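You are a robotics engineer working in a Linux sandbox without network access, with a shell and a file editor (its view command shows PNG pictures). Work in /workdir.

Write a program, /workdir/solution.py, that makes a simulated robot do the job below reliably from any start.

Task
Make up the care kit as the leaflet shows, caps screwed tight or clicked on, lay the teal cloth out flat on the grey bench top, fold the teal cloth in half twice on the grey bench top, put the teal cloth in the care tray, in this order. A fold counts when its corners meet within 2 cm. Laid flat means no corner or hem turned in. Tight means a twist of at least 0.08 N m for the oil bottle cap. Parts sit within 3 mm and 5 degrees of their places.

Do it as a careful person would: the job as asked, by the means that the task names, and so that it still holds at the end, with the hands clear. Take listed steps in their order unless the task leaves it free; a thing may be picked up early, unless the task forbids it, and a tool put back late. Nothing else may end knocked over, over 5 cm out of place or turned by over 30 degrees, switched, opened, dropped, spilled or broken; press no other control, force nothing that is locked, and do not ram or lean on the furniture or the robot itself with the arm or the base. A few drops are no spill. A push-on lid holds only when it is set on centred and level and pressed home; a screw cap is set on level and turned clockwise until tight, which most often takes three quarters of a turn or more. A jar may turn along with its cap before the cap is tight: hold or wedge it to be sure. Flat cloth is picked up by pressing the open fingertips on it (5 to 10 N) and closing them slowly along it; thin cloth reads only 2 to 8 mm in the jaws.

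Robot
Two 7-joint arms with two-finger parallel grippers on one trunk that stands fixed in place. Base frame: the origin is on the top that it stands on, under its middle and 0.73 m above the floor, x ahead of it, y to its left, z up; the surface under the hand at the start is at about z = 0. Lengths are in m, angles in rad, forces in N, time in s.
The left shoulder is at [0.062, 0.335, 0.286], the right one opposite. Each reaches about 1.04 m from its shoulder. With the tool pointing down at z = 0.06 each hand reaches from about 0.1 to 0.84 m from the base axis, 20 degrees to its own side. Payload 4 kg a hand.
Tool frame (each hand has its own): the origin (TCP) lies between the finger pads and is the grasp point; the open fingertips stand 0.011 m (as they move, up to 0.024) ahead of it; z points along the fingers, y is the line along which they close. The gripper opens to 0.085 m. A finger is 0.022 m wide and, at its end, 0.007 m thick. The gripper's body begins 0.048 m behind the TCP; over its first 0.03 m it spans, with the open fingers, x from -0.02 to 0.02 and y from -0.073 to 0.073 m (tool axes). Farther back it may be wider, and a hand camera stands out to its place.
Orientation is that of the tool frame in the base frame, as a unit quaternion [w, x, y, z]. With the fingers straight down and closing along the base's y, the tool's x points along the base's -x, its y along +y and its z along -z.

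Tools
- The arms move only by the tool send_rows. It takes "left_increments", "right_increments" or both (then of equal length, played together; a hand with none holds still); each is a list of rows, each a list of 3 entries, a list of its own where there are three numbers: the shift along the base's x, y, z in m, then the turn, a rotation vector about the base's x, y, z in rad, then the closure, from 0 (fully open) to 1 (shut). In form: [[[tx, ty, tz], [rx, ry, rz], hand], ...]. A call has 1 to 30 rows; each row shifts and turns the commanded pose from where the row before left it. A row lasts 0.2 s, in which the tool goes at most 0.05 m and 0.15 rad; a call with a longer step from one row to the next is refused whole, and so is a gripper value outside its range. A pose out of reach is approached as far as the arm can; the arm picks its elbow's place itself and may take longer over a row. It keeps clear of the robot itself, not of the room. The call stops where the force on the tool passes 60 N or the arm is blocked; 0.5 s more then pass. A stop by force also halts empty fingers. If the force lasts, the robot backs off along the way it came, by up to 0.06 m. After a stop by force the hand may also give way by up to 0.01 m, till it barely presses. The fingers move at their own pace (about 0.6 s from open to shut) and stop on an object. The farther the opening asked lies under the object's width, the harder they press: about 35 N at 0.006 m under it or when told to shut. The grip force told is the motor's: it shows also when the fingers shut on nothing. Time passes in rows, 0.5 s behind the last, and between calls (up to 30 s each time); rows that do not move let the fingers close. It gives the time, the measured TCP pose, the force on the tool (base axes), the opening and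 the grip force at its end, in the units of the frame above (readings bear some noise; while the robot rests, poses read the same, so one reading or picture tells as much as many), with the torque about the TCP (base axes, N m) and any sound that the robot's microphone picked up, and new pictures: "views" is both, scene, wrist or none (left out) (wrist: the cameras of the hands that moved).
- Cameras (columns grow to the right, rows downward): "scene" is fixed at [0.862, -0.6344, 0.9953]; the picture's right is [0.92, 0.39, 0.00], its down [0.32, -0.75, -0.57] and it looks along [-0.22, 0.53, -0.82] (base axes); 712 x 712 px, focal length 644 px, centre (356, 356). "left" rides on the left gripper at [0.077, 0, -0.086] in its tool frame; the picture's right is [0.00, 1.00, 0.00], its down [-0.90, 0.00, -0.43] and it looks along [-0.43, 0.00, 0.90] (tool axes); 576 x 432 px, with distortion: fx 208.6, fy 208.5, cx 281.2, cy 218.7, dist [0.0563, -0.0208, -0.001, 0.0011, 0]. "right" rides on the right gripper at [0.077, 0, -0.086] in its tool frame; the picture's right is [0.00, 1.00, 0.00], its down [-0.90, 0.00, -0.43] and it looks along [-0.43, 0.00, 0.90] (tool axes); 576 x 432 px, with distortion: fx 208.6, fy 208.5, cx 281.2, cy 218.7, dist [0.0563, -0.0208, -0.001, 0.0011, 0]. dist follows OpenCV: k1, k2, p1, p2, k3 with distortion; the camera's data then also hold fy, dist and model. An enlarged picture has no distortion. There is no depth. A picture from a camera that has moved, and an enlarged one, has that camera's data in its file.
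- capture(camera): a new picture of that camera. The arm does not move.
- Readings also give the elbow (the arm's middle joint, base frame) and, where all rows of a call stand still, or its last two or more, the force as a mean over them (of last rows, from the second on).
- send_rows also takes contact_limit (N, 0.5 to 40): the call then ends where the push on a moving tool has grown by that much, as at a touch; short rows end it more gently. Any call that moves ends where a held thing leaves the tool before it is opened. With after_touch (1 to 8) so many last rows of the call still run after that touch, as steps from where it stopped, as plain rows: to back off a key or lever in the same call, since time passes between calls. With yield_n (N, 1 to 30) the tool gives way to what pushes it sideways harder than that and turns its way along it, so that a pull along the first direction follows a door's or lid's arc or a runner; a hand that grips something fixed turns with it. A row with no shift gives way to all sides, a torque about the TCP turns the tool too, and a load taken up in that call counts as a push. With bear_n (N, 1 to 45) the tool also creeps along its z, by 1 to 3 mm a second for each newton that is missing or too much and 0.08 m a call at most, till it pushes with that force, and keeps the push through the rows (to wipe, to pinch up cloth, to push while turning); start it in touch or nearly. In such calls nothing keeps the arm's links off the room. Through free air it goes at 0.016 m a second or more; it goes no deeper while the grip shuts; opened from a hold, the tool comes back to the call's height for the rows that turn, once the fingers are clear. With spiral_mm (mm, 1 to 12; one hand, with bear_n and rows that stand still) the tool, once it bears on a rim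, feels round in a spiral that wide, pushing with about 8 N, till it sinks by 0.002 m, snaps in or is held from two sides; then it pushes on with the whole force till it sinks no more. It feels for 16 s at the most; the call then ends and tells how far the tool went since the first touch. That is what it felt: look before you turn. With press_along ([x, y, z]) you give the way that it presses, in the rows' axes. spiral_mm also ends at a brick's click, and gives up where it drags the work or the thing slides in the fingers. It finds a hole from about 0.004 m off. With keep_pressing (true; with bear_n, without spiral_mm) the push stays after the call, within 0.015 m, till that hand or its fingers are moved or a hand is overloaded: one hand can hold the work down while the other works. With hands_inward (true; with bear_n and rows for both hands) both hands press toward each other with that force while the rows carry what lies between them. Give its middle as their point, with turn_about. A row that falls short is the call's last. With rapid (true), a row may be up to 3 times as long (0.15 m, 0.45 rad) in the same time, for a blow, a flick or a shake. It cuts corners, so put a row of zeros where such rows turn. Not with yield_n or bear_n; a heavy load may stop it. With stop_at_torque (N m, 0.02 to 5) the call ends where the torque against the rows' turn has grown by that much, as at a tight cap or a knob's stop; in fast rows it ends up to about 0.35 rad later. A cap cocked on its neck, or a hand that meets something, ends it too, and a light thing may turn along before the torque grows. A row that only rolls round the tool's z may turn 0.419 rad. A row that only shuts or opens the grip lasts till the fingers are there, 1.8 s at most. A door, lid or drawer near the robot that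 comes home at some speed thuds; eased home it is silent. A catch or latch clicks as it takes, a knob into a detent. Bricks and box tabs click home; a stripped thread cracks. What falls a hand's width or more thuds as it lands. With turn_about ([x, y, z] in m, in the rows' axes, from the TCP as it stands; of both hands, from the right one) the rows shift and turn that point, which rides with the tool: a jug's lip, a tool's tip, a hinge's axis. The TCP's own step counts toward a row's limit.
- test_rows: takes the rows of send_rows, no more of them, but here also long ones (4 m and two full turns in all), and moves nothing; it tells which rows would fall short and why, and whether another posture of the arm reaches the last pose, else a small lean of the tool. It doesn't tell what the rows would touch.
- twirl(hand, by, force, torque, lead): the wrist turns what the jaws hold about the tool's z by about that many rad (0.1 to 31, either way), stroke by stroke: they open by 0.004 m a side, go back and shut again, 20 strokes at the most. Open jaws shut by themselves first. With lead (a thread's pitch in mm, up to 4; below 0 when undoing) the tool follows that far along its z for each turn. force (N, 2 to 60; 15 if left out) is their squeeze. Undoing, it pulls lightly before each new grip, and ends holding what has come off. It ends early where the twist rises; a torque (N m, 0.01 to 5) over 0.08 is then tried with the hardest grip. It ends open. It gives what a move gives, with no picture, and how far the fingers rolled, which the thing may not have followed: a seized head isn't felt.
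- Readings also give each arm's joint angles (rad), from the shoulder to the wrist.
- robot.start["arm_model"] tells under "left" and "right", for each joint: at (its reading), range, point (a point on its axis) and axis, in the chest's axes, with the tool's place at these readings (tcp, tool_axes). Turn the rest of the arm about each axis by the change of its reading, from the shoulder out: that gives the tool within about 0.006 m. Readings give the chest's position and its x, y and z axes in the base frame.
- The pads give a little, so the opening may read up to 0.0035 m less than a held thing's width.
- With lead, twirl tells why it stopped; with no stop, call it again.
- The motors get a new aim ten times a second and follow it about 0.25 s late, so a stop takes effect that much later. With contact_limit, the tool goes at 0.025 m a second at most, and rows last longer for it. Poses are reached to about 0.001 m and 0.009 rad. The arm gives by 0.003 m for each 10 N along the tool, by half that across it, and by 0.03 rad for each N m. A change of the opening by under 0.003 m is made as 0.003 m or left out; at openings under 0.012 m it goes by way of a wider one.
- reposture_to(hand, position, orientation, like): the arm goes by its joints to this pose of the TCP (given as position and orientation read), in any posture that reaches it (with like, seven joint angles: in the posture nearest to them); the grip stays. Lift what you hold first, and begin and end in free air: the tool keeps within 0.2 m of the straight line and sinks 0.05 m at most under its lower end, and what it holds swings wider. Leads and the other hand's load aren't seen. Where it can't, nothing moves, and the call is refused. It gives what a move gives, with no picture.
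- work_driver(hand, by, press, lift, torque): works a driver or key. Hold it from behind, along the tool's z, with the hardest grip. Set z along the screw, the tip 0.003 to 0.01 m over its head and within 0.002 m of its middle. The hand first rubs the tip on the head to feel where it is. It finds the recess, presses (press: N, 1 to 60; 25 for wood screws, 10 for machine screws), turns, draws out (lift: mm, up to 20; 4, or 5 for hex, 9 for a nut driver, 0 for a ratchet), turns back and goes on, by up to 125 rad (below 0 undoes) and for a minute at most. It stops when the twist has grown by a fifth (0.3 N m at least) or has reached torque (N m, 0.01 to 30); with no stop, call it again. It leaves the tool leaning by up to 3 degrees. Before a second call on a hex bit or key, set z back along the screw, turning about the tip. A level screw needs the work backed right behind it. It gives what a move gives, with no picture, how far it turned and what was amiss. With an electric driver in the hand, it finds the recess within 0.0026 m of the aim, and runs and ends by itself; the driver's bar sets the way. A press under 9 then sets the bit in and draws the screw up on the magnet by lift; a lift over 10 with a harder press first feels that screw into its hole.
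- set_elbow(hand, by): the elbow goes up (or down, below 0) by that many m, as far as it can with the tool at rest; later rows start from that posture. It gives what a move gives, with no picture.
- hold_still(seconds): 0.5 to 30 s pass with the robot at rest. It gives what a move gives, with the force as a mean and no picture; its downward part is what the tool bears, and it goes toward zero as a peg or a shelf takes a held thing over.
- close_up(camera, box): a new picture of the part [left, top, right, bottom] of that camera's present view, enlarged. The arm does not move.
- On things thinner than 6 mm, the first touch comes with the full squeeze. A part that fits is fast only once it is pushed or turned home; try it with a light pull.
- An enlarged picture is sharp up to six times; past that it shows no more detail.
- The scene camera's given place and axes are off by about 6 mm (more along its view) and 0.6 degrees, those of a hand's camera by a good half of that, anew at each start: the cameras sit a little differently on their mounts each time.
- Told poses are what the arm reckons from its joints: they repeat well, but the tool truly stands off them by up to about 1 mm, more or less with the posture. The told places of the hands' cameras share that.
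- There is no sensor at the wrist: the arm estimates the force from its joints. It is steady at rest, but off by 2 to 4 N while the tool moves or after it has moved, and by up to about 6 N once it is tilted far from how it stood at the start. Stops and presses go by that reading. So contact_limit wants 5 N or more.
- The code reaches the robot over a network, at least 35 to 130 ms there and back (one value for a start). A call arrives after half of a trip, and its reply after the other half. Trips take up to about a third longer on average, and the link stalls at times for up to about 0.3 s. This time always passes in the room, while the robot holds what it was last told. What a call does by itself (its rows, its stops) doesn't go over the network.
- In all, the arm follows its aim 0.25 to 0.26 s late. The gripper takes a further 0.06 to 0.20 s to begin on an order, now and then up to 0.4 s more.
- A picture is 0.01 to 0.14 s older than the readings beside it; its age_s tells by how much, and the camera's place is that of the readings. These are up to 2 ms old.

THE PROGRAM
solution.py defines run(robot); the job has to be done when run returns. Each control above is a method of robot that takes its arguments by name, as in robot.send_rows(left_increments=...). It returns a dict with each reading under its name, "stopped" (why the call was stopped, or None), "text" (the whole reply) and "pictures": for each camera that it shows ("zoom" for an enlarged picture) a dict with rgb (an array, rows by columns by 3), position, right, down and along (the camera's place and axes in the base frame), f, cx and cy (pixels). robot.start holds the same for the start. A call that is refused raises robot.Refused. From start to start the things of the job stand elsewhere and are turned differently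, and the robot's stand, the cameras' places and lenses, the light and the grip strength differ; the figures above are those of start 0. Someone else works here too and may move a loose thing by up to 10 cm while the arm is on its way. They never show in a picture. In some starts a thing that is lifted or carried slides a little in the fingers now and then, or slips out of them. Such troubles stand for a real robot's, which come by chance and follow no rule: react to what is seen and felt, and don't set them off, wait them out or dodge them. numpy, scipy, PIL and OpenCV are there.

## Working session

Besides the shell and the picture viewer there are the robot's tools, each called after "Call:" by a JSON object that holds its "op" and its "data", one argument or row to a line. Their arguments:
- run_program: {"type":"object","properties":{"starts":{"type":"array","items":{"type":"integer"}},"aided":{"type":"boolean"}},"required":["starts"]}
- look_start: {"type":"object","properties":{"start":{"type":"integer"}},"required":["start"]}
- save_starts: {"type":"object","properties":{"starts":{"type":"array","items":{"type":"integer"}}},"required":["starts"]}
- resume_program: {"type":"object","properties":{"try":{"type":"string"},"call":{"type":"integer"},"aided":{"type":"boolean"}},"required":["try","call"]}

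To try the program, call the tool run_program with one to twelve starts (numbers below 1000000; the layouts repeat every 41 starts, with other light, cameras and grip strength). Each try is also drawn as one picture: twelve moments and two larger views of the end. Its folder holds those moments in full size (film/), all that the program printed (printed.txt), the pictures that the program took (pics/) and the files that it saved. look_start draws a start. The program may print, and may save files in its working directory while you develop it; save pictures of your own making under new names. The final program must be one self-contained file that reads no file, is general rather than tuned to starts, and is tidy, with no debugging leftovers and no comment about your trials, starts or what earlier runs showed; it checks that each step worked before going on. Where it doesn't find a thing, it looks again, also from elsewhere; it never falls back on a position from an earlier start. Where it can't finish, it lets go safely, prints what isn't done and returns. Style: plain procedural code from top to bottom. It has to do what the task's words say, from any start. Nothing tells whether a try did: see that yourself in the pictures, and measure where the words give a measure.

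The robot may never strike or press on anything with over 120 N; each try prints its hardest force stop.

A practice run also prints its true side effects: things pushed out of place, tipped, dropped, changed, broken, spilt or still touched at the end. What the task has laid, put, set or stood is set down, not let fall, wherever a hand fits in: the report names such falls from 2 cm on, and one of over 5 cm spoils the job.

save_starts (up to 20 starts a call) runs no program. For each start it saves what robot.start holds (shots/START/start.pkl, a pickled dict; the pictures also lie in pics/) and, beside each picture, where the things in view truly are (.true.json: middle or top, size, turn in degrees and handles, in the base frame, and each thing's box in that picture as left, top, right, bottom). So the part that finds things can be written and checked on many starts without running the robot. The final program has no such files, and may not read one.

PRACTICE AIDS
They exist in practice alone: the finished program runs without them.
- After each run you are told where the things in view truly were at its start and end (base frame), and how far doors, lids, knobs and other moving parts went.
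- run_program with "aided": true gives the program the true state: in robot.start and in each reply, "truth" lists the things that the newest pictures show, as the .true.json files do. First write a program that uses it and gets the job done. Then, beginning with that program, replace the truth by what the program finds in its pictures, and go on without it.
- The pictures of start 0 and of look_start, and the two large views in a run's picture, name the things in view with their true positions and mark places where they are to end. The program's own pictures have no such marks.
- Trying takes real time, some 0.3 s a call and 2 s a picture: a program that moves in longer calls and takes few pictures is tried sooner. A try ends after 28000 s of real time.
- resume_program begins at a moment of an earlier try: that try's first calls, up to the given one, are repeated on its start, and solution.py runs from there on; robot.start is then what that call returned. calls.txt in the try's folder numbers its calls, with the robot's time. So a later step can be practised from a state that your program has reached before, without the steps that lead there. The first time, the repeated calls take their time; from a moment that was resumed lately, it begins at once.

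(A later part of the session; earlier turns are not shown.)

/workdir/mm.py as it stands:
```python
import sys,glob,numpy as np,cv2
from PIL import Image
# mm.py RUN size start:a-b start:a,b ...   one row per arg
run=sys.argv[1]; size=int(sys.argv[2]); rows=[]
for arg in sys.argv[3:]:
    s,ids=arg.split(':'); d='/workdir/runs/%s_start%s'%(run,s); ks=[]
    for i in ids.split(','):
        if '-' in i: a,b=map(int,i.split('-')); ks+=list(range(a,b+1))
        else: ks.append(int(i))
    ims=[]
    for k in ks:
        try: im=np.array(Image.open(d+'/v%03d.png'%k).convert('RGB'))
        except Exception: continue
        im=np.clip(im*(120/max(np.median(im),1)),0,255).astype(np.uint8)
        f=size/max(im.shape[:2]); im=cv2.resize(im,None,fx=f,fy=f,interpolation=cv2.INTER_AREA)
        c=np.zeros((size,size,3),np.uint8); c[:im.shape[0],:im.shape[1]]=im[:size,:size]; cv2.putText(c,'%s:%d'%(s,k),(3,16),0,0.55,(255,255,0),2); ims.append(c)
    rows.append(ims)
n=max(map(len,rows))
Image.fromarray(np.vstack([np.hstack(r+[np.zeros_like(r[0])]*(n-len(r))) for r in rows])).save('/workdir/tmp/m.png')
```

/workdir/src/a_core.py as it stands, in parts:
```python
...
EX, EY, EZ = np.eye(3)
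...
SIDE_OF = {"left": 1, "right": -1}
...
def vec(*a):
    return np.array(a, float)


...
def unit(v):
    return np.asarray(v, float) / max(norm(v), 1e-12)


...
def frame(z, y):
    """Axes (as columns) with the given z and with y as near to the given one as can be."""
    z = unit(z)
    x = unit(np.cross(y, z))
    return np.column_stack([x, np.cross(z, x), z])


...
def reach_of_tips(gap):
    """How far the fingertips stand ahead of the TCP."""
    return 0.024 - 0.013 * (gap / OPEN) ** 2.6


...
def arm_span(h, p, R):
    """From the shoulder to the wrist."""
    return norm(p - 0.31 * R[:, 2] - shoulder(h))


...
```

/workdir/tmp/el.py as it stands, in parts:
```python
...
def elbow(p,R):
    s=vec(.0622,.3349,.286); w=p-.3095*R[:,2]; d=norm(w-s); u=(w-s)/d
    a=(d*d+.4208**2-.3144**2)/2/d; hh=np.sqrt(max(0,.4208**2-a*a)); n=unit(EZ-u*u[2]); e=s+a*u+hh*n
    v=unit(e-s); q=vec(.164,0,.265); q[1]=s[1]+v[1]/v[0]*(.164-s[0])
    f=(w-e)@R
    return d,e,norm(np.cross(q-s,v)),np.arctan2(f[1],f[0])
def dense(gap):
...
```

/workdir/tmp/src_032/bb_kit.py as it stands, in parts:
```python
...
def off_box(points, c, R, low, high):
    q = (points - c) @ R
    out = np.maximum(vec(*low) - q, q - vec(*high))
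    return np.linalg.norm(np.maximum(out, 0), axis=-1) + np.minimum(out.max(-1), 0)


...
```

```bash
cd /workdir && for s in 0 2; do awk '/^CLAMP/{p=1;n=0} p&&n<7{print; n++}' runs/033_start$s/log.txt | cut -c1-300 | head -30; done; python3 mm.py 033 330 2:32-38 2:45-49 2:55-59
```

```text
CLAMP [[0.755, 0.0331, 0.003], [0.755, -0.2135, 0.003]] (0.6597 0.6476)
  mv t=557.7 w=1470 (l 23 [0.7349, 0.0589, 0.0737] e [0.2, 0.3, 0.5] gap 0.0853 0.0 F [1.0, -0.4, -0.7] q7 0.525 ) (r 23 [0.7346, -0.2399, 0.0747] e [-0.1, -0.9, 1.5] gap 0.0853 0.0 F [-3.1, 0.9, -0.4] q7 -2.199 )
  mv t=560.5 w=1476 (l 5 [0.7342, 0.0561, 0.0092] e [-0.5, -0.5, 1.0] gap 0.0853 0.0 F [0.5, 0.6, -0.7] q7 0.639 ) (r 5 [0.7345, -0.2386, 0.0098] e [-0.2, -1.6, 1.6] gap 0.0853 0.0 F [-3.4, 0.5, -1.5] q7 -2.131 )
ELBOW [0.4569, 0.331, 0.4259] [0.5, 0.6, -0.7] [-3.4, 0.5, -1.5]
  mv t=564.3 w=1486 (r 16 [0.7525, -0.2281, 0.0222] e [-0.2, -0.1, 0.2] gap 0.0011 35.3 F [-2.4, 1.9, -1.7] q7 -2.196 )
  mv t=568.1 w=1496 (l 16 [0.7524, 0.0475, 0.0237] e [-0.3, -0.2, 1.7] gap 0.0014 34.5 F [1.6, -1.2, 0.8] q7 0.588 )
GAPS (0.0014 0.0011) ([1.6, -1.2, 0.8] [-2.4, 2.0, -1.7])
CLAMP [[0.755, 0.0392, 0.003], [0.755, -0.0493, 0.003]] (0.6585 0.6566)
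  mv t=620.7 w=1616 (l 23 [0.7335, 0.0639, 0.0726] e [-1.2, -0.8, -0.6] gap 0.0853 0.1 F [2.0, 0.6, -1.0] q7 0.518 ) (r 23 [0.7349, -0.0757, 0.0747] e [0.2, -0.9, 1.5] gap 0.0853 0.0 F [-2.9, 1.4, -1.1] q7 -2.225 )
  mv t=623.4 w=1620 (l 5 [0.7333, 0.0625, 0.0077] e [-1.4, -0.2, -0.5] gap 0.0853 0.0 F [0.8, -0.6, -1.1] q7 0.634 ) (r 5 [0.7347, -0.0745, 0.0096] e [0.0, -1.7, 1.4] gap 0.0853 0.0 F [-3.8, 0.9, -0.2] q7 -2.152 )
ELBOW [0.4572, 0.34, 0.4239] [0.8, -0.6, -1.1] [-3.8, 0.9, -0.2]
  mv t=627.9 w=1639 (r 16 [0.7526, -0.0633, 0.0226] e [-0.1, 0.6, 0.6] gap 0.0025 13.7 F [-3.7, 1.2, 1.2] q7 -2.244 )
  mv t=631.6 w=1664 (l 16 [0.7529, 0.0539, 0.0225] e [0.2, 0.1, 0.5] gap 0.0014 34.8 F [2.7, -1.9, 1.5] q7 0.583 )
GAPS (0.0014 0.0025) ([2.7, -1.9, 1.5] [-3.5, 1.6, 1.1])
CLAMP [[0.755, 0.0477, 0.003], [0.755, -0.0714, 0.003]] (0.6569 0.653)
  mv t=683.3 w=1809 (l 13 [0.7343, 0.0734, 0.0725] e [-0.4, 0.2, -0.7] gap 0.0853 0.0 F [0.7, 0.2, -0.9] q7 0.527 ) (r 13 [0.735, -0.096, 0.0734] e [0.3, 0.9, 0.2] gap 0.085 0.0 F [-3.0, 1.2, -1.6] q7 0.869 )
  mv t=686.0 w=1813 (l 5 [0.7344, 0.0718, 0.0075] e [-0.3, 0.6, -0.7] gap 0.0853 0.2 F [1.6, 0.0, -1.1] q7 0.649 ) (r 5 [0.7345, -0.0944, 0.0084] e [-0.2, 0.5, 0.2] gap 0.085 0.1 F [-3.0, 1.1, 1.2] q7 0.941 )
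ELBOW [0.4571, 0.345, 0.4239] [1.6, 0.0, -1.1] [-3.0, 1.1, 1.2]
  mv t=690.5 w=1834 (r 16 [0.753, -0.0849, 0.0256] e [0.3, 1.0, 3.6] gap 0.0029 34.4 F [-2.4, 1.4, 3.7] q7 0.86 )
  mv t=695.1 w=1859 (l 16 [0.752, 0.0608, 0.0245] e [-0.7, -1.4, 2.5] gap 0.0014 35.2 F [0.0, -2.5, 2.6] q7 0.595 )
GAPS (0.0014 0.0029) ([0.0, -2.5, 2.6] [-2.4, 1.6, 3.5])
CLAMP [[0.755, 0.0365, 0.003], [0.755, -0.2109, 0.003]] (0.659 0.6475)
  mv t=305.6 w=1078 (l 23 [0.734, 0.0615, 0.0727] e [-0.7, -0.5, -0.5] gap 0.0853 0.0 F [0.0, -0.8, -1.3] q7 0.541 ) (r 23 [0.7356, -0.2362, 0.0733] e [0.9, 0.2, 0.1] gap 0.0853 0.0 F [0.9, -1.2, 1.5] q7 -2.199 )
  mv t=308.4 w=1081 (l 5 [0.7344, 0.0597, 0.0081] e [-0.3, -0.3, -0.1] gap 0.0853 0.1 F [1.1, 1.7, -1.4] q7 0.656 ) (r 5 [0.7349, -0.2356, 0.0091] e [0.2, -1.2, 0.9] gap 0.0853 0.1 F [0.0, -1.3, 1.7] q7 -2.129 )
ELBOW [0.4569, 0.3312, 0.426] [1.1, 1.7, -1.4] [0.0, -1.3, 1.7]
  mv t=312.2 w=1090 (r 16 [0.7526, -0.2264, 0.0228] e [-0.1, -0.9, 0.8] gap 0.0017 28.8 F [-0.5, -0.5, 0.6] q7 -2.197 )
  mv t=316.0 w=1101 (l 16 [0.7515, 0.0508, 0.0215] e [-1.2, -0.3, -0.5] gap 0.0 23.0 F [0.6, -0.5, -1.6] q7 0.614 )
GAPS (0.0 0.0017) ([0.6, -0.5, -1.6] [-0.4, -0.4, 0.6])
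CLAMP [[0.755, 0.0327, 0.003], [0.755, -0.2152, 0.003]] (0.6598 0.6478)
  mv t=330.6 w=1127 (l 24 [0.7345, 0.0582, 0.0729] e [-0.2, -0.0, -0.3] gap 0.0853 0.1 F [-0.1, 1.0, -1.0] q7 0.593 ) (r 24 [0.7366, -0.2404, 0.0724] e [1.9, 0.3, -0.8] gap 0.0848 0.1 F [0.5, -1.0, 0.2] q7 -2.203 )
  mv t=333.6 w=1131 (l 5 [0.735, 0.0561, 0.009] e [0.3, -0.1, 0.8] gap 0.0853 0.1 F [0.5, 0.2, -2.0] q7 0.766 ) (r 5 [0.7343, -0.2395, 0.0091] e [-0.4, -0.8, 0.9] gap 0.0848 0.1 F [-0.2, -0.7, 2.5] q7 -2.121 )
ELBOW [0.4519, 0.2959, 0.4341] [0.5, 0.2, -2.0] [-0.2, -0.7, 2.5]
  mv t=337.4 w=1142 (r 16 [0.752, -0.2302, 0.0232] e [-0.7, -0.4, 1.2] gap 0.0017 28.9 F [0.1, 0.2, 3.7] q7 -2.187 )
  mv t=341.2 w=1156 (l 16 [0.7535, 0.0451, 0.0235] e [0.8, -2.1, 1.5] gap 0.0017 28.8 F [-0.1, -2.5, 1.0] q7 0.702 )
GAPS (0.0017 0.0017) ([-0.1, -2.5, 1.0] [0.1, 1.8, 2.3])
CLAMP [[0.755, 0.0386, 0.003], [0.755, -0.0524, 0.003]] (0.6586 0.656)
  mv t=391.7 w=1283 (l 23 [0.7349, 0.0635, 0.0723] e [0.2, -0.6, -0.9] gap 0.0853 0.1 F [0.3, 1.5, -1.2] q7 0.564 ) (r 23 [0.7348, -0.0767, 0.0739] e [0.1, 1.2, 0.7] gap 0.0853 0.2 F [1.7, -0.9, 0.8] q7 -2.22 )
  mv t=394.6 w=1287 (l 5 [0.7346, 0.0618, 0.0079] e [-0.1, -0.3, -0.3] gap 0.0853 0.1 F [-0.2, 0.3, -1.6] q7 0.719 ) (r 5 [0.7349, -0.075, 0.0089] e [0.2, 0.9, 0.7] gap 0.0853 0.0 F [0.4, 0.6, 0.5] q7 -2.149 )
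ELBOW [0.455, 0.3159, 0.4302] [-0.2, 0.3, -1.6] [0.4, 0.6, 0.5]
  mv t=399.2 w=1302 (r 16 [0.7524, -0.0658, 0.023] e [-0.3, 1.1, 1.0] gap 0.0092 28.6 F [-0.3, 0.6, 4.1] q7 -2.239 )
  mv t=403.8 w=1323 (l 16 [0.7519, 0.0497, 0.0228] e [-0.8, -3.4, 0.8] gap 0.0021 28.8 F [0.7, -3.1, -1.0] q7 0.656 )
GAPS (0.0021 0.0092) ([0.7, -3.1, -1.0] [0.7, 2.8, 3.5])
CLAMP [[0.755, 0.0439, 0.003], [0.755, -0.0665, 0.003]] (0.6576 0.6537)
  mv t=441.0 w=1466 (l 13 [0.7358, 0.0692, 0.0733] e [1.1, -0.2, 0.1] gap 0.0853 0.0 F [1.3, 0.3, -1.8] q7 0.565 ) (r 13 [0.7332, -0.0922, 0.0731] e [-1.5, -0.2, -0.1] gap 0.0853 0.1 F [1.0, -1.2, 2.2] q7 0.873 )
  mv t=444.0 w=1470 (l 5 [0.7361, 0.0674, 0.0087] e [1.4, 0.0, 0.5] gap 0.0853 0.0 F [0.7, 1.0, 0.0] q7 0.716 ) (r 5 [0.733, -0.0909, 0.0087] e [-1.7, -0.9, 0.5] gap 0.0853 0.0 F [0.0, -0.4, 0.8] q7 0.953 )
ELBOW [0.456, 0.324, 0.429] [0.7, 1.0, 0.0] [0.0, -0.4, 0.8]
  mv t=447.8 w=1487 (r 16 [0.7514, -0.0821, 0.0237] e [-1.3, -1.1, 1.7] gap 0.0053 2.9 F [-0.2, 0.6, 4.8] q7 0.867 )
  mv t=451.6 w=1509 (l 16 [0.7532, 0.0574, 0.0229] e [0.5, -1.0, 0.9] gap 0.0021 29.1 F [0.1, -2.7, -0.3] q7 0.663 )
GAPS (0.0021 0.0053) ([0.1, -2.7, -0.3] [0.1, 1.4, 4.9])
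```

View /workdir/tmp/m.png

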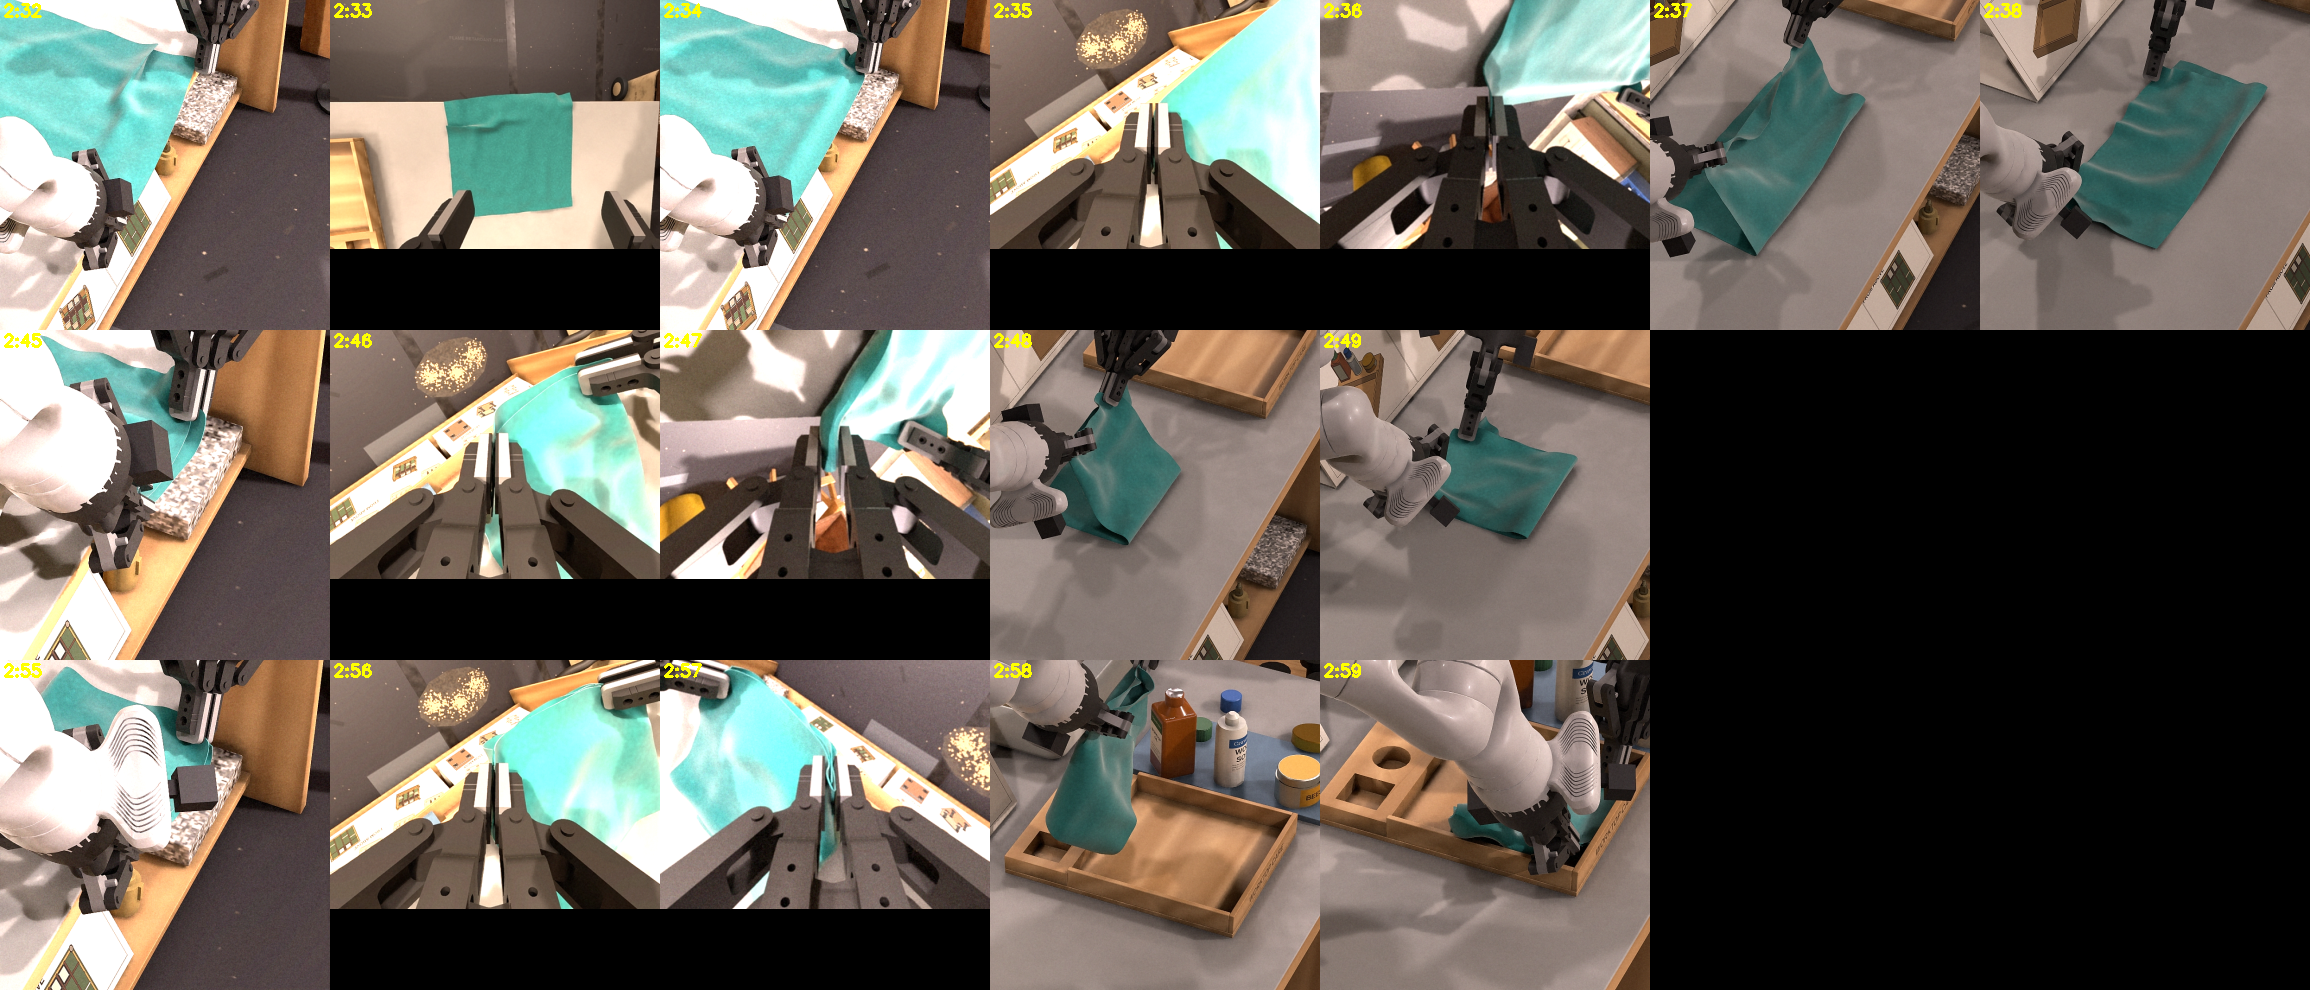

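```bash
cd /workdir && for d in runs/029_start*; do echo "== $d"; grep -E "^TRUTH [0-9]+ (flat|fold1|fold2|end|stow)" $d/log.txt | cut -c1-100 | head -14; done; sed -n '/^def fold/,$p' tmp/src_029/c_cloth.py
```

```text
== runs/029_start0
TRUTH 0 ends A0.24 0.24 0.058 pairs [51.0, 86.0, 110.0, 156.0, 207.0, 244.0] ((0.54 -0.124 0.001) (0
TRUTH 0 ends A0.26 0.27 0.019 pairs [9.0, 16.0, 17.0, 19.0, 23.0, 30.0] ((0.477 0.076 0.005) (0.477 
TRUTH 0 stow A0.26 0.26 0.025 pairs [7.0, 15.0, 17.0, 20.0, 21.0, 35.0] ((0.494 -0.073 0.001) (0.48 
TRUTH 0 end A0.25 0.26 0.03 pairs [15.0, 29.0, 34.0, 43.0, 59.0, 72.0] ((0.573 0.208 0.007) (0.54 0.
== runs/029_start1
TRUTH 1 ends A0.24 0.25 0.044 pairs [75.0, 90.0, 145.0, 154.0, 210.0, 227.0] ((0.553 -0.285 0.001) (
TRUTH 1 ends A0.28 0.28 0.033 pairs [95.0, 101.0, 142.0, 143.0, 238.0, 239.0] ((0.58 -0.299 0.001) (
TRUTH 1 ends A0.28 0.28 0.022 pairs [10.0, 17.0, 19.0, 21.0, 27.0, 40.0] ((0.627 0.057 0.001) (0.613
TRUTH 1 ends A0.25 0.25 0.038 pairs [12.0, 33.0, 43.0, 70.0, 78.0, 110.0] ((0.522 0.07 0.022) (0.549
== runs/029_start10
TRUTH 10 ends A0.19 0.2 0.055 pairs [48.0, 111.0, 114.0, 133.0, 139.0, 224.0] ((0.555 -0.057 0.005) 
TRUTH 10 ends A0.27 0.27 0.022 pairs [7.0, 12.0, 13.0, 31.0, 34.0, 42.0] ((0.485 0.051 0.006) (0.497
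TRUTH 10 ends A0.25 0.26 0.045 pairs [47.0, 49.0, 76.0, 94.0, 113.0, 156.0] ((0.452 -0.192 0.001) (0
== runs/029_start12
TRUTH 12 ends A0.18 0.19 0.064 pairs [50.0, 101.0, 108.0, 132.0, 164.0, 219.0] ((0.537 -0.11 0.001) 
TRUTH 12 ends A0.28 0.28 0.031 pairs [6.0, 11.0, 14.0, 35.0, 43.0, 48.0] ((0.645 0.006 0.001) (0.607
== runs/029_start13
TRUTH 13 ends A0.28 0.28 0.047 pairs [57.0, 142.0, 166.0, 167.0, 180.0, 224.0] ((0.521 -0.334 0.001)
TRUTH 13 ends A0.25 0.24 0.06 pairs [17.0, 26.0, 43.0, 129.0, 138.0, 155.0] ((0.628 -0.317 0.001) (0
== runs/029_start15
TRUTH 15 ends A0.21 0.22 0.062 pairs [65.0, 102.0, 105.0, 120.0, 146.0, 223.0] ((0.546 -0.096 0.004)
TRUTH 15 stow A0.26 0.26 0.017 pairs [6.0, 6.0, 10.0, 13.0, 19.0, 21.0] ((0.48 0.078 0.002) (0.486 0
TRUTH 15 end A0.24 0.24 0.035 pairs [12.0, 17.0, 19.0, 22.0, 34.0, 34.0] ((0.508 0.36 0.009) (0.52 0
== runs/029_start2
TRUTH 2 ends A0.18 0.19 0.061 pairs [40.0, 90.0, 93.0, 158.0, 178.0, 240.0] ((0.606 -0.1 0.001) (0.5
TRUTH 2 ends A0.26 0.26 0.022 pairs [5.0, 11.0, 11.0, 18.0, 19.0, 29.0] ((0.473 0.061 0.004) (0.5 0.
== runs/029_start4
TRUTH 4 ends A0.24 0.25 0.058 pairs [80.0, 92.0, 104.0, 155.0, 156.0, 235.0] ((0.498 -0.106 0.006) (
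TRUTH 4 ends A0.22 0.24 0.036 pairs [60.0, 93.0, 153.0, 156.0, 193.0, 262.0] ((0.499 -0.213 0.007) (
TRUTH 4 ends A0.27 0.28 0.019 pairs [11.0, 13.0, 16.0, 32.0, 38.0, 47.0] ((0.447 0.052 0.001) (0.484
TRUTH 4 ends A0.27 0.27 0.028 pairs [16.0, 17.0, 19.0, 22.0, 32.0, 40.0] ((0.458 0.058 0.001) (0.49 
== runs/029_start6
TRUTH 6 ends A0.19 0.21 0.061 pairs [46.0, 95.0, 100.0, 166.0, 169.0, 252.0] ((0.6 -0.09 0.003) (0.5
TRUTH 6 ends A0.22 0.23 0.059 pairs [23.0, 86.0, 105.0, 164.0, 236.0, 258.0] ((0.683 -0.208 0.003) (
TRUTH 6 ends A0.28 0.29 0.03 pairs [13.0, 19.0, 275.0, 284.0, 288.0, 297.0] ((0.694 -0.062 0.001) (0
TRUTH 6 ends A0.27 0.26 0.027 pairs [1.0, 17.0, 18.0, 25.0, 26.0, 42.0] ((0.489 -0.076 0.006) (0.514
== runs/029_start7
TRUTH 7 ends A0.22 0.23 0.052 pairs [51.0, 102.0, 124.0, 170.0, 198.0, 256.0] ((0.541 -0.095 0.001) 
TRUTH 7 ends A0.27 0.28 0.023 pairs [5.0, 24.0, 29.0, 30.0, 47.0, 49.0] ((0.472 -0.083 0.001) (0.493
TRUTH 7 ends A0.28 0.28 0.034 pairs [19.0, 21.0, 28.0, 33.0, 47.0, 50.0] ((0.491 -0.024 0.001) (0.51
== runs/029_start8
TRUTH 8 ends A0.31 0.31 0.045 pairs [101.0, 133.0, 154.0, 230.0, 231.0, 300.0] ((0.565 -0.421 0.001)
TRUTH 8 ends A0.38 0.39 0.034 pairs [109.0, 121.0, 207.0, 210.0, 230.0, 276.0] ((0.586 -0.407 0.001)
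TRUTH 8 ends A0.26 0.26 0.026 pairs [15.0, 19.0, 26.0, 28.0, 28.0, 31.0] ((0.478 -0.064 0.003) (0.49
== runs/029_start9
TRUTH 9 ends A0.20 0.21 0.066 pairs [57.0, 100.0, 106.0, 142.0, 186.0, 242.0] ((0.533 -0.102 0.001) 
TRUTH 9 ends A0.20 0.21 0.058 pairs [77.0, 88.0, 94.0, 121.0, 183.0, 213.0] ((0.532 -0.077 0.001) (0
TRUTH 9 ends A0.41 0.42 0.042 pairs [66.0, 151.0, 164.0, 175.0, 204.0, 291.0] ((0.442 -0.11 0.006) (
TRUTH 9 ends A0.27 0.27 0.028 pairs [4.0, 16.0, 18.0, 27.0, 28.0, 44.0] ((0.467 0.044 0.003) (0.479 
def fold(P, ways, bites, force):
    """Pinches an oblong at both ends of the line that halves its longer sides, and lays it down doubled."""
    for bite in bites:
        K, holds_on = four_sides(P)[0], []
        for k in (0, 1):
            if sides_of(K)[k] > 0.8 * CLOTH:
                a, b = (K[k] + K[k + 1]) / 2, (K[k + 2] + K[k - 1]) / 2
                along = np.cross(EZ, unit(a - b))
                holds_on += [([(a - 0.018 * unit(a - b), along), (b + 0.018 * unit(a - b), along)], side * along) for side in (1, -1)]
        length = (CLOTH - bite) / 2 + 0.002
        goals = [laying(way, free_middle() + (length - 0.07) * way + vec(0, 0.03, 0.003 + 0.1 * bite), length) for way in ways]
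        stroke = plan_stroke(holds_on, goals, bite, 0.004)
        if not stroke:
            return False
        show(P, [p for p, _, _ in stroke["poses"].values()], "fold %.3f" % bite)
        if pinch(stroke["poses"], stroke["slides"], force):
            trace("stage", "pinched", stroke["start"], 0.16)
            if not lift_and_lay(stroke):
                return False
            move({h: (None, None, 0.6 * bite) for h in HANDS},
                 {**{h: (S[h]["p"] + (0.8 * bite - 0.008) * stroke["way"] + 0.004 * EZ,) for h in HANDS}, "speed": 0.05})
            lift_off(HANDS)
            return True
        P = look_at_cloth()
    return False


def stow(P):
    """Gathers all layers at the last fold, with the outer fingers beside it, and lays the cloth into the tray's compartment."""
    K, (c, R) = four_sides(P)[0], S["tray"]
    k = np.argmin((K + np.roll(K, 1, 0)) @ S["trailing"])
    along = unit(K[k] - K[k - 1])
    outer, bite, length = np.cross(along, EZ), 0.05, CLOTH / 2 - 0.036
    grips = [(p - 0.016 * outer, outer) for p in (K[k] - 0.02 * along, K[k - 1] + 0.02 * along)]
    goal = laying(-R[:, 1], c + R @ vec(0, 0.038 - length, 0.017), length + 0.012, 0.008)
    stroke = plan_stroke([(grips, outer)], [goal], bite, 0.005, sided=True, tilt=0.07)
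    if not stroke:
        return False
    show(P, [p for p, _ in grips], "stow")
    if not pinch(stroke["poses"], stroke["slides"], 7):
        return False
    trace("stage", "pinched", stroke["start"], 0.12)
    if not lift_and_lay(stroke, over=0.02 + 0.085 * (R[1, 1] < -0.4)):
        return False
    move({**{h: (S[h]["p"] + 0.02 * stroke["way"], None, 0.044) for h in HANDS}, "rows": 4, "ease": True})
    lift_off(HANDS)
    return True
```

```bash
cd /workdir && for d in runs/029_start*; do echo "== $d"; grep -E "^TRUTH" $d/log.txt | awk '$3!="ends" && $3!="hem" && $3!="scr" && $3!="near" && $3!="smoothed" && $3!="one"' | cut -c1-210 | head -8; done; cat lay2.py
```

```text
== runs/029_start0
TRUTH 0 fold 0.040 A0.98 0.98 0.009 pairs [290.0, 290.0, 291.0, 296.0, 408.0, 418.0] ((0.397 0.118 0.004) (0.388 -0.172 0.003) (0.678 -0.191 0.001) (0.687 0.105 0.005))
TRUTH 0 fold 0.070 A0.50 0.5 0.013 pairs [9.0, 9.0, 290.0, 292.0, 298.0, 300.0] ((0.404 0.087 0.004) (0.406 0.079 0.001) (0.703 0.058 0.002) (0.695 0.06 0.005))
TRUTH 0 bad2 A0.26 0.27 0.019 pairs [9.0, 16.0, 17.0, 19.0, 23.0, 30.0] ((0.477 0.076 0.005) (0.477 0.068 0.001) (0.467 0.056 0.001) (0.494 0.068 0.001))
TRUTH 0 fold 0.040 A0.96 0.96 0.012 pairs [283.0, 286.0, 286.0, 294.0, 401.0, 411.0] ((0.693 -0.17 0.012) (0.684 0.124 0.002) (0.399 0.103 0.001) (0.41 -0.183 0.004))
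TRUTH 0 fold 0.070 A0.49 0.49 0.019 pairs [11.0, 19.0, 279.0, 284.0, 284.0, 290.0] ((0.69 -0.056 0.019) (0.696 -0.059 0.001) (0.407 -0.076 0.008) (0.413 -0.085 0.007))
TRUTH 0 stow A0.26 0.26 0.025 pairs [7.0, 15.0, 17.0, 20.0, 21.0, 35.0] ((0.494 -0.073 0.001) (0.48 -0.068 0.001) (0.465 -0.055 0.009) (0.475 -0.069 0.006))
TRUTH 0 end A0.25 0.26 0.03 pairs [15.0, 29.0, 34.0, 43.0, 59.0, 72.0] ((0.573 0.208 0.007) (0.54 0.202 0.007) (0.503 0.223 0.014) (0.514 0.215 0.008))
== runs/029_start1
TRUTH 1 fold 0.040 A0.99 0.98 0.01 pairs [290.0, 290.0, 293.0, 295.0, 412.0, 414.0] ((0.394 -0.178 0.007) (0.689 -0.176 0.001) (0.685 0.117 0.008) (0.395 0.112 0.002))
TRUTH 1 fold 0.070 A0.50 0.5 0.014 pairs [8.0, 15.0, 291.0, 294.0, 295.0, 298.0] ((0.394 0.053 0.001) (0.688 0.073 0.001) (0.69 0.087 0.007) (0.397 0.06 0.003))
TRUTH 1 bad2 A0.28 0.28 0.022 pairs [10.0, 17.0, 19.0, 21.0, 27.0, 40.0] ((0.627 0.057 0.001) (0.613 0.069 0.005) (0.601 0.086 0.008) (0.604 0.071 0.001))
TRUTH 1 fold 0.040 A0.98 0.98 0.008 pairs [289.0, 293.0, 294.0, 295.0, 409.0, 419.0] ((0.699 -0.177 0.001) (0.71 0.116 0.001) (0.415 0.131 0.006) (0.406 -0.158 0.001))
TRUTH 1 bad1 A0.50 0.5 0.016 pairs [13.0, 18.0, 287.0, 292.0, 298.0, 303.0] ((0.392 0.046 0.001) (0.688 0.076 0.001) (0.692 0.087 0.006) (0.401 0.062 0.001))
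== runs/029_start10
TRUTH 10 fold 0.040 A0.98 0.96 0.014 pairs [288.0, 290.0, 291.0, 292.0, 401.0, 420.0] ((0.403 0.097 0.005) (0.69 0.078 0.014) (0.687 -0.212 0.001) (0.396 -0.194 0.001))
TRUTH 10 fold 0.070 A0.50 0.5 0.015 pairs [9.0, 18.0, 281.0, 289.0, 294.0, 303.0] ((0.406 0.067 0.004) (0.693 0.033 0.015) (0.707 0.034 0.003) (0.414 0.063 0.001))
TRUTH 10 bad2 A0.27 0.27 0.022 pairs [7.0, 12.0, 13.0, 31.0, 34.0, 42.0] ((0.485 0.051 0.006) (0.497 0.05 0.001) (0.462 0.027 0.001) (0.486 0.046 0.001))
== runs/029_start12
TRUTH 12 fold 0.040 A0.98 0.98 0.007 pairs [287.0, 289.0, 292.0, 295.0, 405.0, 418.0] ((0.394 -0.206 0.001) (0.394 0.081 0.003) (0.686 0.093 0.003) (0.689 -0.196 0.001))
TRUTH 12 fold 0.070 A0.49 0.5 0.021 pairs [10.0, 11.0, 286.0, 292.0, 295.0, 302.0] ((0.395 0.021 0.003) (0.404 0.027 0.005) (0.695 0.052 0.003) (0.689 0.044 0.001))
TRUTH 12 bad2 A0.28 0.28 0.031 pairs [6.0, 11.0, 14.0, 35.0, 43.0, 48.0] ((0.645 0.006 0.001) (0.607 0.035 0.002) (0.612 0.033 0.004) (0.614 0.023 0.001))
== runs/029_start13
TRUTH 13 fold 0.040 A0.97 0.97 0.009 pairs [286.0, 290.0, 290.0, 295.0, 407.0, 414.0] ((0.725 0.048 0.001) (0.727 -0.238 0.001) (0.432 -0.235 0.003) (0.435 0.055 0.001))
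TRUTH 13 fold 0.070 A0.50 0.5 0.016 pairs [9.0, 13.0, 290.0, 290.0, 296.0, 296.0] ((0.392 -0.112 0.001) (0.686 -0.146 0.001) (0.685 -0.154 0.006) (0.397 -0.124 0.001))
TRUTH 13 bad2 A0.27 0.27 0.023 pairs [9.0, 10.0, 13.0, 18.0, 20.0, 26.0] ((0.612 -0.13 0.001) (0.612 -0.11 0.003) (0.61 -0.119 0.007) (0.605 -0.135 0.001))
== runs/029_start15
TRUTH 15 fold 0.040 A0.99 0.98 0.007 pairs [286.0, 293.0, 294.0, 297.0, 412.0, 415.0] ((0.401 0.115 0.003) (0.687 0.117 0.001) (0.693 -0.18 0.001) (0.399 -0.178 0.001))
TRUTH 15 fold 0.070 A0.50 0.5 0.015 pairs [2.0, 3.0, 293.0, 295.0, 296.0, 298.0] ((0.404 0.088 0.003) (0.405 0.086 0.004) (0.697 0.058 0.002) (0.7 0.058 0.001))
TRUTH 15 stow A0.26 0.26 0.017 pairs [6.0, 6.0, 10.0, 13.0, 19.0, 21.0] ((0.48 0.078 0.002) (0.486 0.08 0.002) (0.499 0.08 0.002) (0.48 0.072 0.001))
TRUTH 15 end A0.24 0.24 0.035 pairs [12.0, 17.0, 19.0, 22.0, 34.0, 34.0] ((0.508 0.36 0.009) (0.52 0.36 0.008) (0.542 0.356 0.007) (0.511 0.343 0.007))
== runs/029_start2
TRUTH 2 fold 0.040 A0.99 0.98 0.009 pairs [289.0, 290.0, 292.0, 294.0, 411.0, 412.0] ((0.688 -0.16 0.009) (0.671 0.134 0.007) (0.383 0.116 0.001) (0.399 -0.176 0.001))
TRUTH 2 fold 0.070 A0.49 0.5 0.015 pairs [2.0, 9.0, 292.0, 294.0, 297.0, 299.0] ((0.69 0.084 0.001) (0.684 0.086 0.007) (0.392 0.056 0.001) (0.394 0.057 0.001))
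TRUTH 2 bad2 A0.26 0.26 0.022 pairs [5.0, 11.0, 11.0, 18.0, 19.0, 29.0] ((0.473 0.061 0.004) (0.5 0.071 0.001) (0.484 0.061 0.004) (0.483 0.065 0.002))
TRUTH 2 fold 0.040 A0.97 0.96 0.009 pairs [285.0, 292.0, 292.0, 294.0, 408.0, 415.0] ((0.395 -0.171 0.001) (0.39 0.121 0.001) (0.675 0.135 0.001) (0.687 -0.159 0.001))
TRUTH 2 bad1 A0.47 0.48 0.026 pairs [6.0, 14.0, 286.0, 290.0, 297.0, 301.0] ((0.386 0.049 0.001) (0.396 0.059 0.001) (0.685 0.087 0.001) (0.681 0.082 0.001))
== runs/029_start4
TRUTH 4 fold 0.040 A0.97 0.97 0.008 pairs [288.0, 288.0, 292.0, 293.0, 409.0, 413.0] ((0.378 -0.178 0.001) (0.666 -0.193 0.001) (0.683 0.1 0.001) (0.395 0.114 0.001))
TRUTH 4 fold 0.070 A0.49 0.49 0.014 pairs [5.0, 13.0, 285.0, 289.0, 295.0, 299.0] ((0.4 0.081 0.001) (0.694 0.056 0.001) (0.698 0.058 0.002) (0.411 0.088 0.004))
TRUTH 4 bad2 A0.27 0.28 0.019 pairs [11.0, 13.0, 16.0, 32.0, 38.0, 47.0] ((0.447 0.052 0.001) (0.484 0.061 0.001) (0.49 0.07 0.001) (0.474 0.07 0.002))
TRUTH 4 fold 0.040 A0.98 0.98 0.009 pairs [290.0, 290.0, 291.0, 291.0, 405.0, 417.0] ((0.408 -0.18 0.001) (0.698 -0.159 0.001) (0.684 0.132 0.004) (0.395 0.11 0.001))
TRUTH 4 fold 0.070 A0.50 0.5 0.015 pairs [6.0, 20.0, 283.0, 288.0, 295.0, 299.0] ((0.39 0.055 0.001) (0.677 0.072 0.006) (0.687 0.089 0.008) (0.394 0.059 0.004))
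TRUTH 4 bad2 A0.27 0.27 0.028 pairs [16.0, 17.0, 19.0, 22.0, 32.0, 40.0] ((0.458 0.058 0.001) (0.49 0.061 0.001) (0.494 0.076 0.002) (0.474 0.067 0.004))
== runs/029_start6
TRUTH 6 fold 0.040 A0.98 0.98 0.007 pairs [286.0, 290.0, 293.0, 294.0, 406.0, 417.0] ((0.7 -0.194 0.001) (0.684 0.099 0.001) (0.398 0.093 0.005) (0.406 -0.197 0.007))
TRUTH 6 fold 0.040 A0.97 0.97 0.007 pairs [288.0, 289.0, 290.0, 291.0, 408.0, 411.0] ((0.406 -0.175 0.001) (0.696 -0.168 0.001) (0.689 0.123 0.003) (0.401 0.114 0.001))
TRUTH 6 fold 0.070 A0.50 0.5 0.015 pairs [8.0, 17.0, 280.0, 288.0, 293.0, 301.0] ((0.409 -0.099 0.002) (0.695 -0.064 0.001) (0.706 -0.051 0.001) (0.417 -0.1 0.002))
TRUTH 6 bad2 A0.27 0.26 0.027 pairs [1.0, 17.0, 18.0, 25.0, 26.0, 42.0] ((0.489 -0.076 0.006) (0.514 -0.074 0.007) (0.473 -0.067 0.004) (0.488 -0.075 0.006))
== runs/029_start7
TRUTH 7 fold 0.040 A0.97 0.97 0.009 pairs [283.0, 283.0, 293.0, 296.0, 402.0, 415.0] ((0.39 0.119 0.001) (0.673 0.126 0.001) (0.701 -0.156 0.001) (0.406 -0.174 0.001))
TRUTH 7 fold 0.070 A0.50 0.51 0.012 pairs [7.0, 21.0, 276.0, 281.0, 293.0, 299.0] ((0.404 -0.086 0.002) (0.682 -0.046 0.004) (0.701 -0.055 0.001) (0.41 -0.09 0.003))
TRUTH 7 bad2 A0.27 0.28 0.023 pairs [5.0, 24.0, 29.0, 30.0, 47.0, 49.0] ((0.472 -0.083 0.001) (0.493 -0.039 0.001) (0.497 -0.069 0.001) (0.477 -0.083 0.002))
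TRUTH 7 fold 0.040 A0.98 0.97 0.012 pairs [284.0, 286.0, 291.0, 294.0, 404.0, 413.0] ((0.678 0.14 0.005) (0.689 -0.154 0.001) (0.398 -0.163 0.003) (0.393 0.121 0.006))
TRUTH 7 fold 0.070 A0.49 0.49 0.018 pairs [5.0, 13.0, 281.0, 287.0, 287.0, 292.0] ((0.697 -0.057 0.001) (0.692 -0.058 0.001) (0.406 -0.086 0.003) (0.411 -0.074 0.005))
TRUTH 7 bad2 A0.28 0.28 0.034 pairs [19.0, 21.0, 28.0, 33.0, 47.0, 50.0] ((0.491 -0.024 0.001) (0.51 -0.034 0.001) (0.485 -0.074 0.001) (0.494 -0.057 0.003))
== runs/029_start8
TRUTH 8 fold 0.040 A0.97 0.97 0.01 pairs [286.0, 287.0, 290.0, 294.0, 407.0, 411.0] ((0.703 -0.283 0.002) (0.417 -0.276 0.01) (0.419 0.014 0.004) (0.706 0.011 0.001))
TRUTH 8 fold 0.070 A0.51 0.5 0.019 pairs [6.0, 22.0, 286.0, 290.0, 297.0, 302.0] ((0.396 -0.06 0.001) (0.407 -0.049 0.016) (0.697 -0.039 0.005) (0.692 -0.038 0.001))
TRUTH 8 bad2 A0.26 0.26 0.026 pairs [15.0, 19.0, 26.0, 28.0, 28.0, 31.0] ((0.478 -0.064 0.003) (0.499 -0.056 0.02) (0.493 -0.04 0.001) (0.476 -0.049 0.001))
== runs/029_start9
TRUTH 9 fold 0.040 A0.98 0.97 0.008 pairs [284.0, 291.0, 292.0, 295.0, 405.0, 416.0] ((0.687 0.14 0.001) (0.693 -0.155 0.001) (0.402 -0.163 0.001) (0.396 0.121 0.007))
TRUTH 9 bad1 A0.49 0.49 0.026 pairs [4.0, 14.0, 288.0, 292.0, 292.0, 296.0] ((0.701 -0.057 0.001) (0.697 -0.057 0.002) (0.407 -0.087 0.003) (0.409 -0.073 0.001))
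TRUTH 9 fold 0.040 A1.00 0.99 0.007 pairs [291.0, 291.0, 293.0, 294.0, 410.0, 417.0] ((0.683 -0.178 0.001) (0.389 -0.168 0.001) (0.397 0.125 0.003) (0.688 0.113 0.006))
TRUTH 9 fold 0.070 A0.50 0.5 0.019 pairs [11.0, 16.0, 291.0, 293.0, 296.0, 298.0] ((0.401 0.048 0.001) (0.405 0.058 0.001) (0.697 0.082 0.001) (0.696 0.066 0.001))
TRUTH 9 bad2 A0.27 0.27 0.028 pairs [4.0, 16.0, 18.0, 27.0, 28.0, 44.0] ((0.467 0.044 0.003) (0.479 0.054 0.002) (0.5 0.073 0.002) (0.483 0.052 0.002))
import sys,re,numpy as np,glob
run=sys.argv[1]
def C_of(l):
    t=l[l.index('(('):l.index('))')+2]; a=np.array(re.findall(r'-?[\d.]+',t),float).reshape(4,3); return a*(1000 if abs(a).max()<2 else 1)
for d in sorted(glob.glob('/workdir/runs/%s_start*'%run),key=lambda d:int(d.split('start')[1])):
    L=[l for l in open(d+'/log.txt').read().split('\n') if l.startswith(('TRUTH','STAGE','GAPS','STROKE'))]
    for i,l in enumerate(L):
        if l.startswith('TRUTH') and ' fold 0.07' in l or l.startswith('TRUTH') and ' fold 0.08' in l:
            seq=L[i:i+8]
            try:
                g=[x for x in seq if x.startswith('GAPS')][0]; st=[C_of(x) for x in seq if x.startswith('STAGE')][:3]; fin=[C_of(x) for x in seq[1:] if x.startswith('TRUTH')][0]
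                way=np.array(re.findall(r'\[(-?[\d.]+), (-?[\d.]+), (-?[\d.]+)\]',L[i-1])[-1],float)
                pin,hang,laid=st
            except Exception as e: continue
            C0=C_of(l)
            # which corners were the top layer: trailing at fold 1 hang
            h1=[C_of(x) for x in L[:i] if x.startswith('STAGE pinched')][-1]; s1=[x for x in L[:i-1] if x.startswith('STROKE')][-1]
            l1=[C_of(x) for x in L[:i] if x.startswith('STAGE hang')][-1]
            w1=np.array(re.findall(r'\[(-?[\d.]+), (-?[\d.]+), (-?[\d.]+)\]',s1)[-1],float)
            o=np.argsort(C0@way); back,front=o[:2],o[2:]
            zz=lambda k: C0[k,2]
            pairs=[(back[0],back[1]),(front[0],front[1])]
            # top layer corners are adjacent in index
            opts=[(a,b) for a in back for b in front if (a-b)%4 in (1,3)]
            top=min(opts,key=lambda ab:(l1[ab[0]]+l1[ab[1]])@w1)
            OT,OB=top; IT=[k for k in back if k!=OT][0]; IB=[k for k in front if k!=OB][0]
            K=[OB,IB,IT,OT]; side=np.cross([0,0,1],way)*np.sign(np.cross([0,0,1],way)@-w1)
            f=lambda v:' '.join('%3d'%x for x in v-v.mean())
            print(d.split('start')[1].rjust(2),g[5:20],'| f1 len',f(abs(C0[K]@way-C0.mean(0)@way)),'out',f(C0[K]@side-np.repeat([(C0[[OB,IB]]@side).mean(),(C0[[OT,IT]]@side).mean()],2)),'| gath',' '.join('%2d'%abs((pin[k]-C0[k])@way) for k in K),'| hang',f(-hang[K,2]),'| laid',f(-laid[K]@way),'| fin',f(-fin[K]@way),'out',f(fin[K]@side))
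```

```bash
cd /workdir && cat > tmp/el2.py <<'E'
exec(open('/workdir/tmp/el.py').read().split("print('032_3'")[0])
import itertools
def pose2(h,p,slant,roll,gap,ax):
    out=SIDE_OF[h]*EY
    z=-out*np.sin(slant)-EZ*np.cos(slant); z=z*np.sqrt(1-ax*ax)+EX*ax
    x=unit(EX-z*ax); up=np.cross(z,x); up*=np.sign(up[2])
    n=up*np.cos(roll)-x*np.sin(roll)
    R=frame(z,n)
    return p+n*gap/2-reach_of_tips(gap)*z,R,gap,n
D={g:dense(g) for g in (.06,.085)}
def clear2(p,R,g,E=.7375): return off_box(p+D[g]@R.T,0*EZ,np.eye(3),(0,-1,-.03),(E,1,0)).min()
for h,y in (('left',.037),('right',-.2),('right',-.06)):
  for x in (.752,.755,.758,.761):
    for z in (-.012,-.02,-.03):
        best=[]
        for slant,ax,roll in itertools.product(np.arange(.5,1.35,.05),np.arange(-.06,.3,.03),np.arange(-.3,.6,.1)):
            p,R,g,n=pose2(h,vec(x,y,z),slant,roll,.06,ax)
            if h=='left':
                d,e,c,q=elbow(p,R)
                if c<.05: continue
            else:
                d=arm_span(h,p,R)
                if d>.70: continue
            best.append((n[2]+.7*min(n[0],.1),slant,ax,roll,n,d,p,R))
        best.sort(key=lambda b:-b[0])
        for b in best:
            if clear2(b[6],b[7],.06)>0: print(h,y,x,z,'slant %.2f ax %.2f roll %.1f'%b[1:4],b[4].round(2),'span %.3f'%b[5]); break
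        else: print(h,y,x,z,None)
E
python3 tmp/el2.py; grep -h -i -E "leaflet" runs/032_start*/printed.txt | head
```

```text
left 0.037 0.752 -0.012 slant 0.65 ax 0.06 roll 0.1 [-0.1 -0.8  0.6] span 0.679
left 0.037 0.752 -0.02 slant 0.70 ax 0.06 roll 0.4 [-0.39 -0.72  0.58] span 0.668
left 0.037 0.752 -0.03 None
left 0.037 0.755 -0.012 slant 0.65 ax 0.09 roll 0.0 [-0.   -0.8   0.61] span 0.675
left 0.037 0.755 -0.02 slant 0.60 ax 0.06 roll 0.2 [-0.2  -0.82  0.54] span 0.681
left 0.037 0.755 -0.03 None
left 0.037 0.758 -0.012 slant 0.65 ax 0.12 roll -0.1 [ 0.1  -0.78  0.61] span 0.671
left 0.037 0.758 -0.02 slant 0.50 ax 0.09 roll -0.1 [ 0.1  -0.87  0.48] span 0.690
left 0.037 0.758 -0.03 None
left 0.037 0.761 -0.012 slant 0.70 ax 0.12 roll -0.2 [ 0.2  -0.73  0.65] span 0.675
left 0.037 0.761 -0.02 slant 0.75 ax 0.12 roll 0.1 [-0.1  -0.74  0.67] span 0.665
left 0.037 0.761 -0.03 slant 0.70 ax 0.12 roll 0.2 [-0.2  -0.76  0.61] span 0.665
right -0.2 0.752 -0.012 slant 0.65 ax 0.00 roll 0.0 [-0.    0.8   0.61] span 0.694
right -0.2 0.752 -0.02 slant 0.70 ax -0.03 roll 0.2 [-0.2   0.75  0.64] span 0.699
right -0.2 0.752 -0.03 slant 0.75 ax -0.03 roll 0.3 [-0.3   0.69  0.66] span 0.699
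right -0.2 0.755 -0.012 slant 0.70 ax 0.03 roll -0.1 [0.1  0.76 0.64] span 0.691
right -0.2 0.755 -0.02 slant 0.85 ax 0.00 roll 0.2 [-0.2   0.65  0.74] span 0.699
right -0.2 0.755 -0.03 slant 0.80 ax 0.00 roll 0.2 [-0.2   0.68  0.7 ] span 0.697
right -0.2 0.758 -0.012 slant 0.75 ax 0.03 roll -0.2 [0.2  0.71 0.67] span 0.699
right -0.2 0.758 -0.02 slant 0.90 ax 0.03 roll 0.1 [-0.1   0.62  0.78] span 0.698
right -0.2 0.758 -0.03 slant 0.85 ax 0.03 roll 0.1 [-0.1   0.66  0.75] span 0.696
right -0.2 0.761 -0.012 slant 1.00 ax 0.06 roll 0.1 [-0.1   0.54  0.83] span 0.697
right -0.2 0.761 -0.02 slant 1.00 ax 0.06 roll 0.1 [-0.1   0.54  0.83] span 0.698
right -0.2 0.761 -0.03 slant 1.00 ax 0.06 roll 0.1 [-0.1   0.54  0.83] span 0.700
right -0.06 0.752 -0.012 slant 0.65 ax 0.00 roll 0.0 [-0.    0.8   0.61] span 0.699
right -0.06 0.752 -0.02 slant 0.95 ax -0.03 roll 0.3 [-0.3   0.55  0.78] span 0.699
right -0.06 0.752 -0.03 slant 0.80 ax -0.03 roll 0.3 [-0.3   0.66  0.69] span 0.698
right -0.06 0.755 -0.012 slant 1.10 ax 0.00 roll 0.2 [-0.2   0.44  0.87] span 0.700
right -0.06 0.755 -0.02 slant 1.00 ax 0.00 roll 0.2 [-0.2   0.53  0.82] span 0.697
right -0.06 0.755 -0.03 slant 0.80 ax 0.00 roll 0.2 [-0.2   0.68  0.7 ] span 0.694
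right -0.06 0.758 -0.012 slant 1.15 ax 0.03 roll 0.1 [-0.1   0.41  0.91] span 0.699
right -0.06 0.758 -0.02 slant 1.05 ax 0.03 roll 0.1 [-0.1   0.5   0.86] span 0.695
right -0.06 0.758 -0.03 slant 1.00 ax 0.03 roll 0.2 [-0.2   0.53  0.82] span 0.692
right -0.06 0.761 -0.012 slant 1.25 ax 0.06 roll 0.1 [-0.1   0.32  0.94] span 0.699
right -0.06 0.761 -0.02 slant 1.20 ax 0.06 roll 0.1 [-0.1   0.37  0.93] span 0.697
right -0.06 0.761 -0.03 slant 0.95 ax 0.03 roll 0.0 [-0.    0.58  0.81] span 0.699
```

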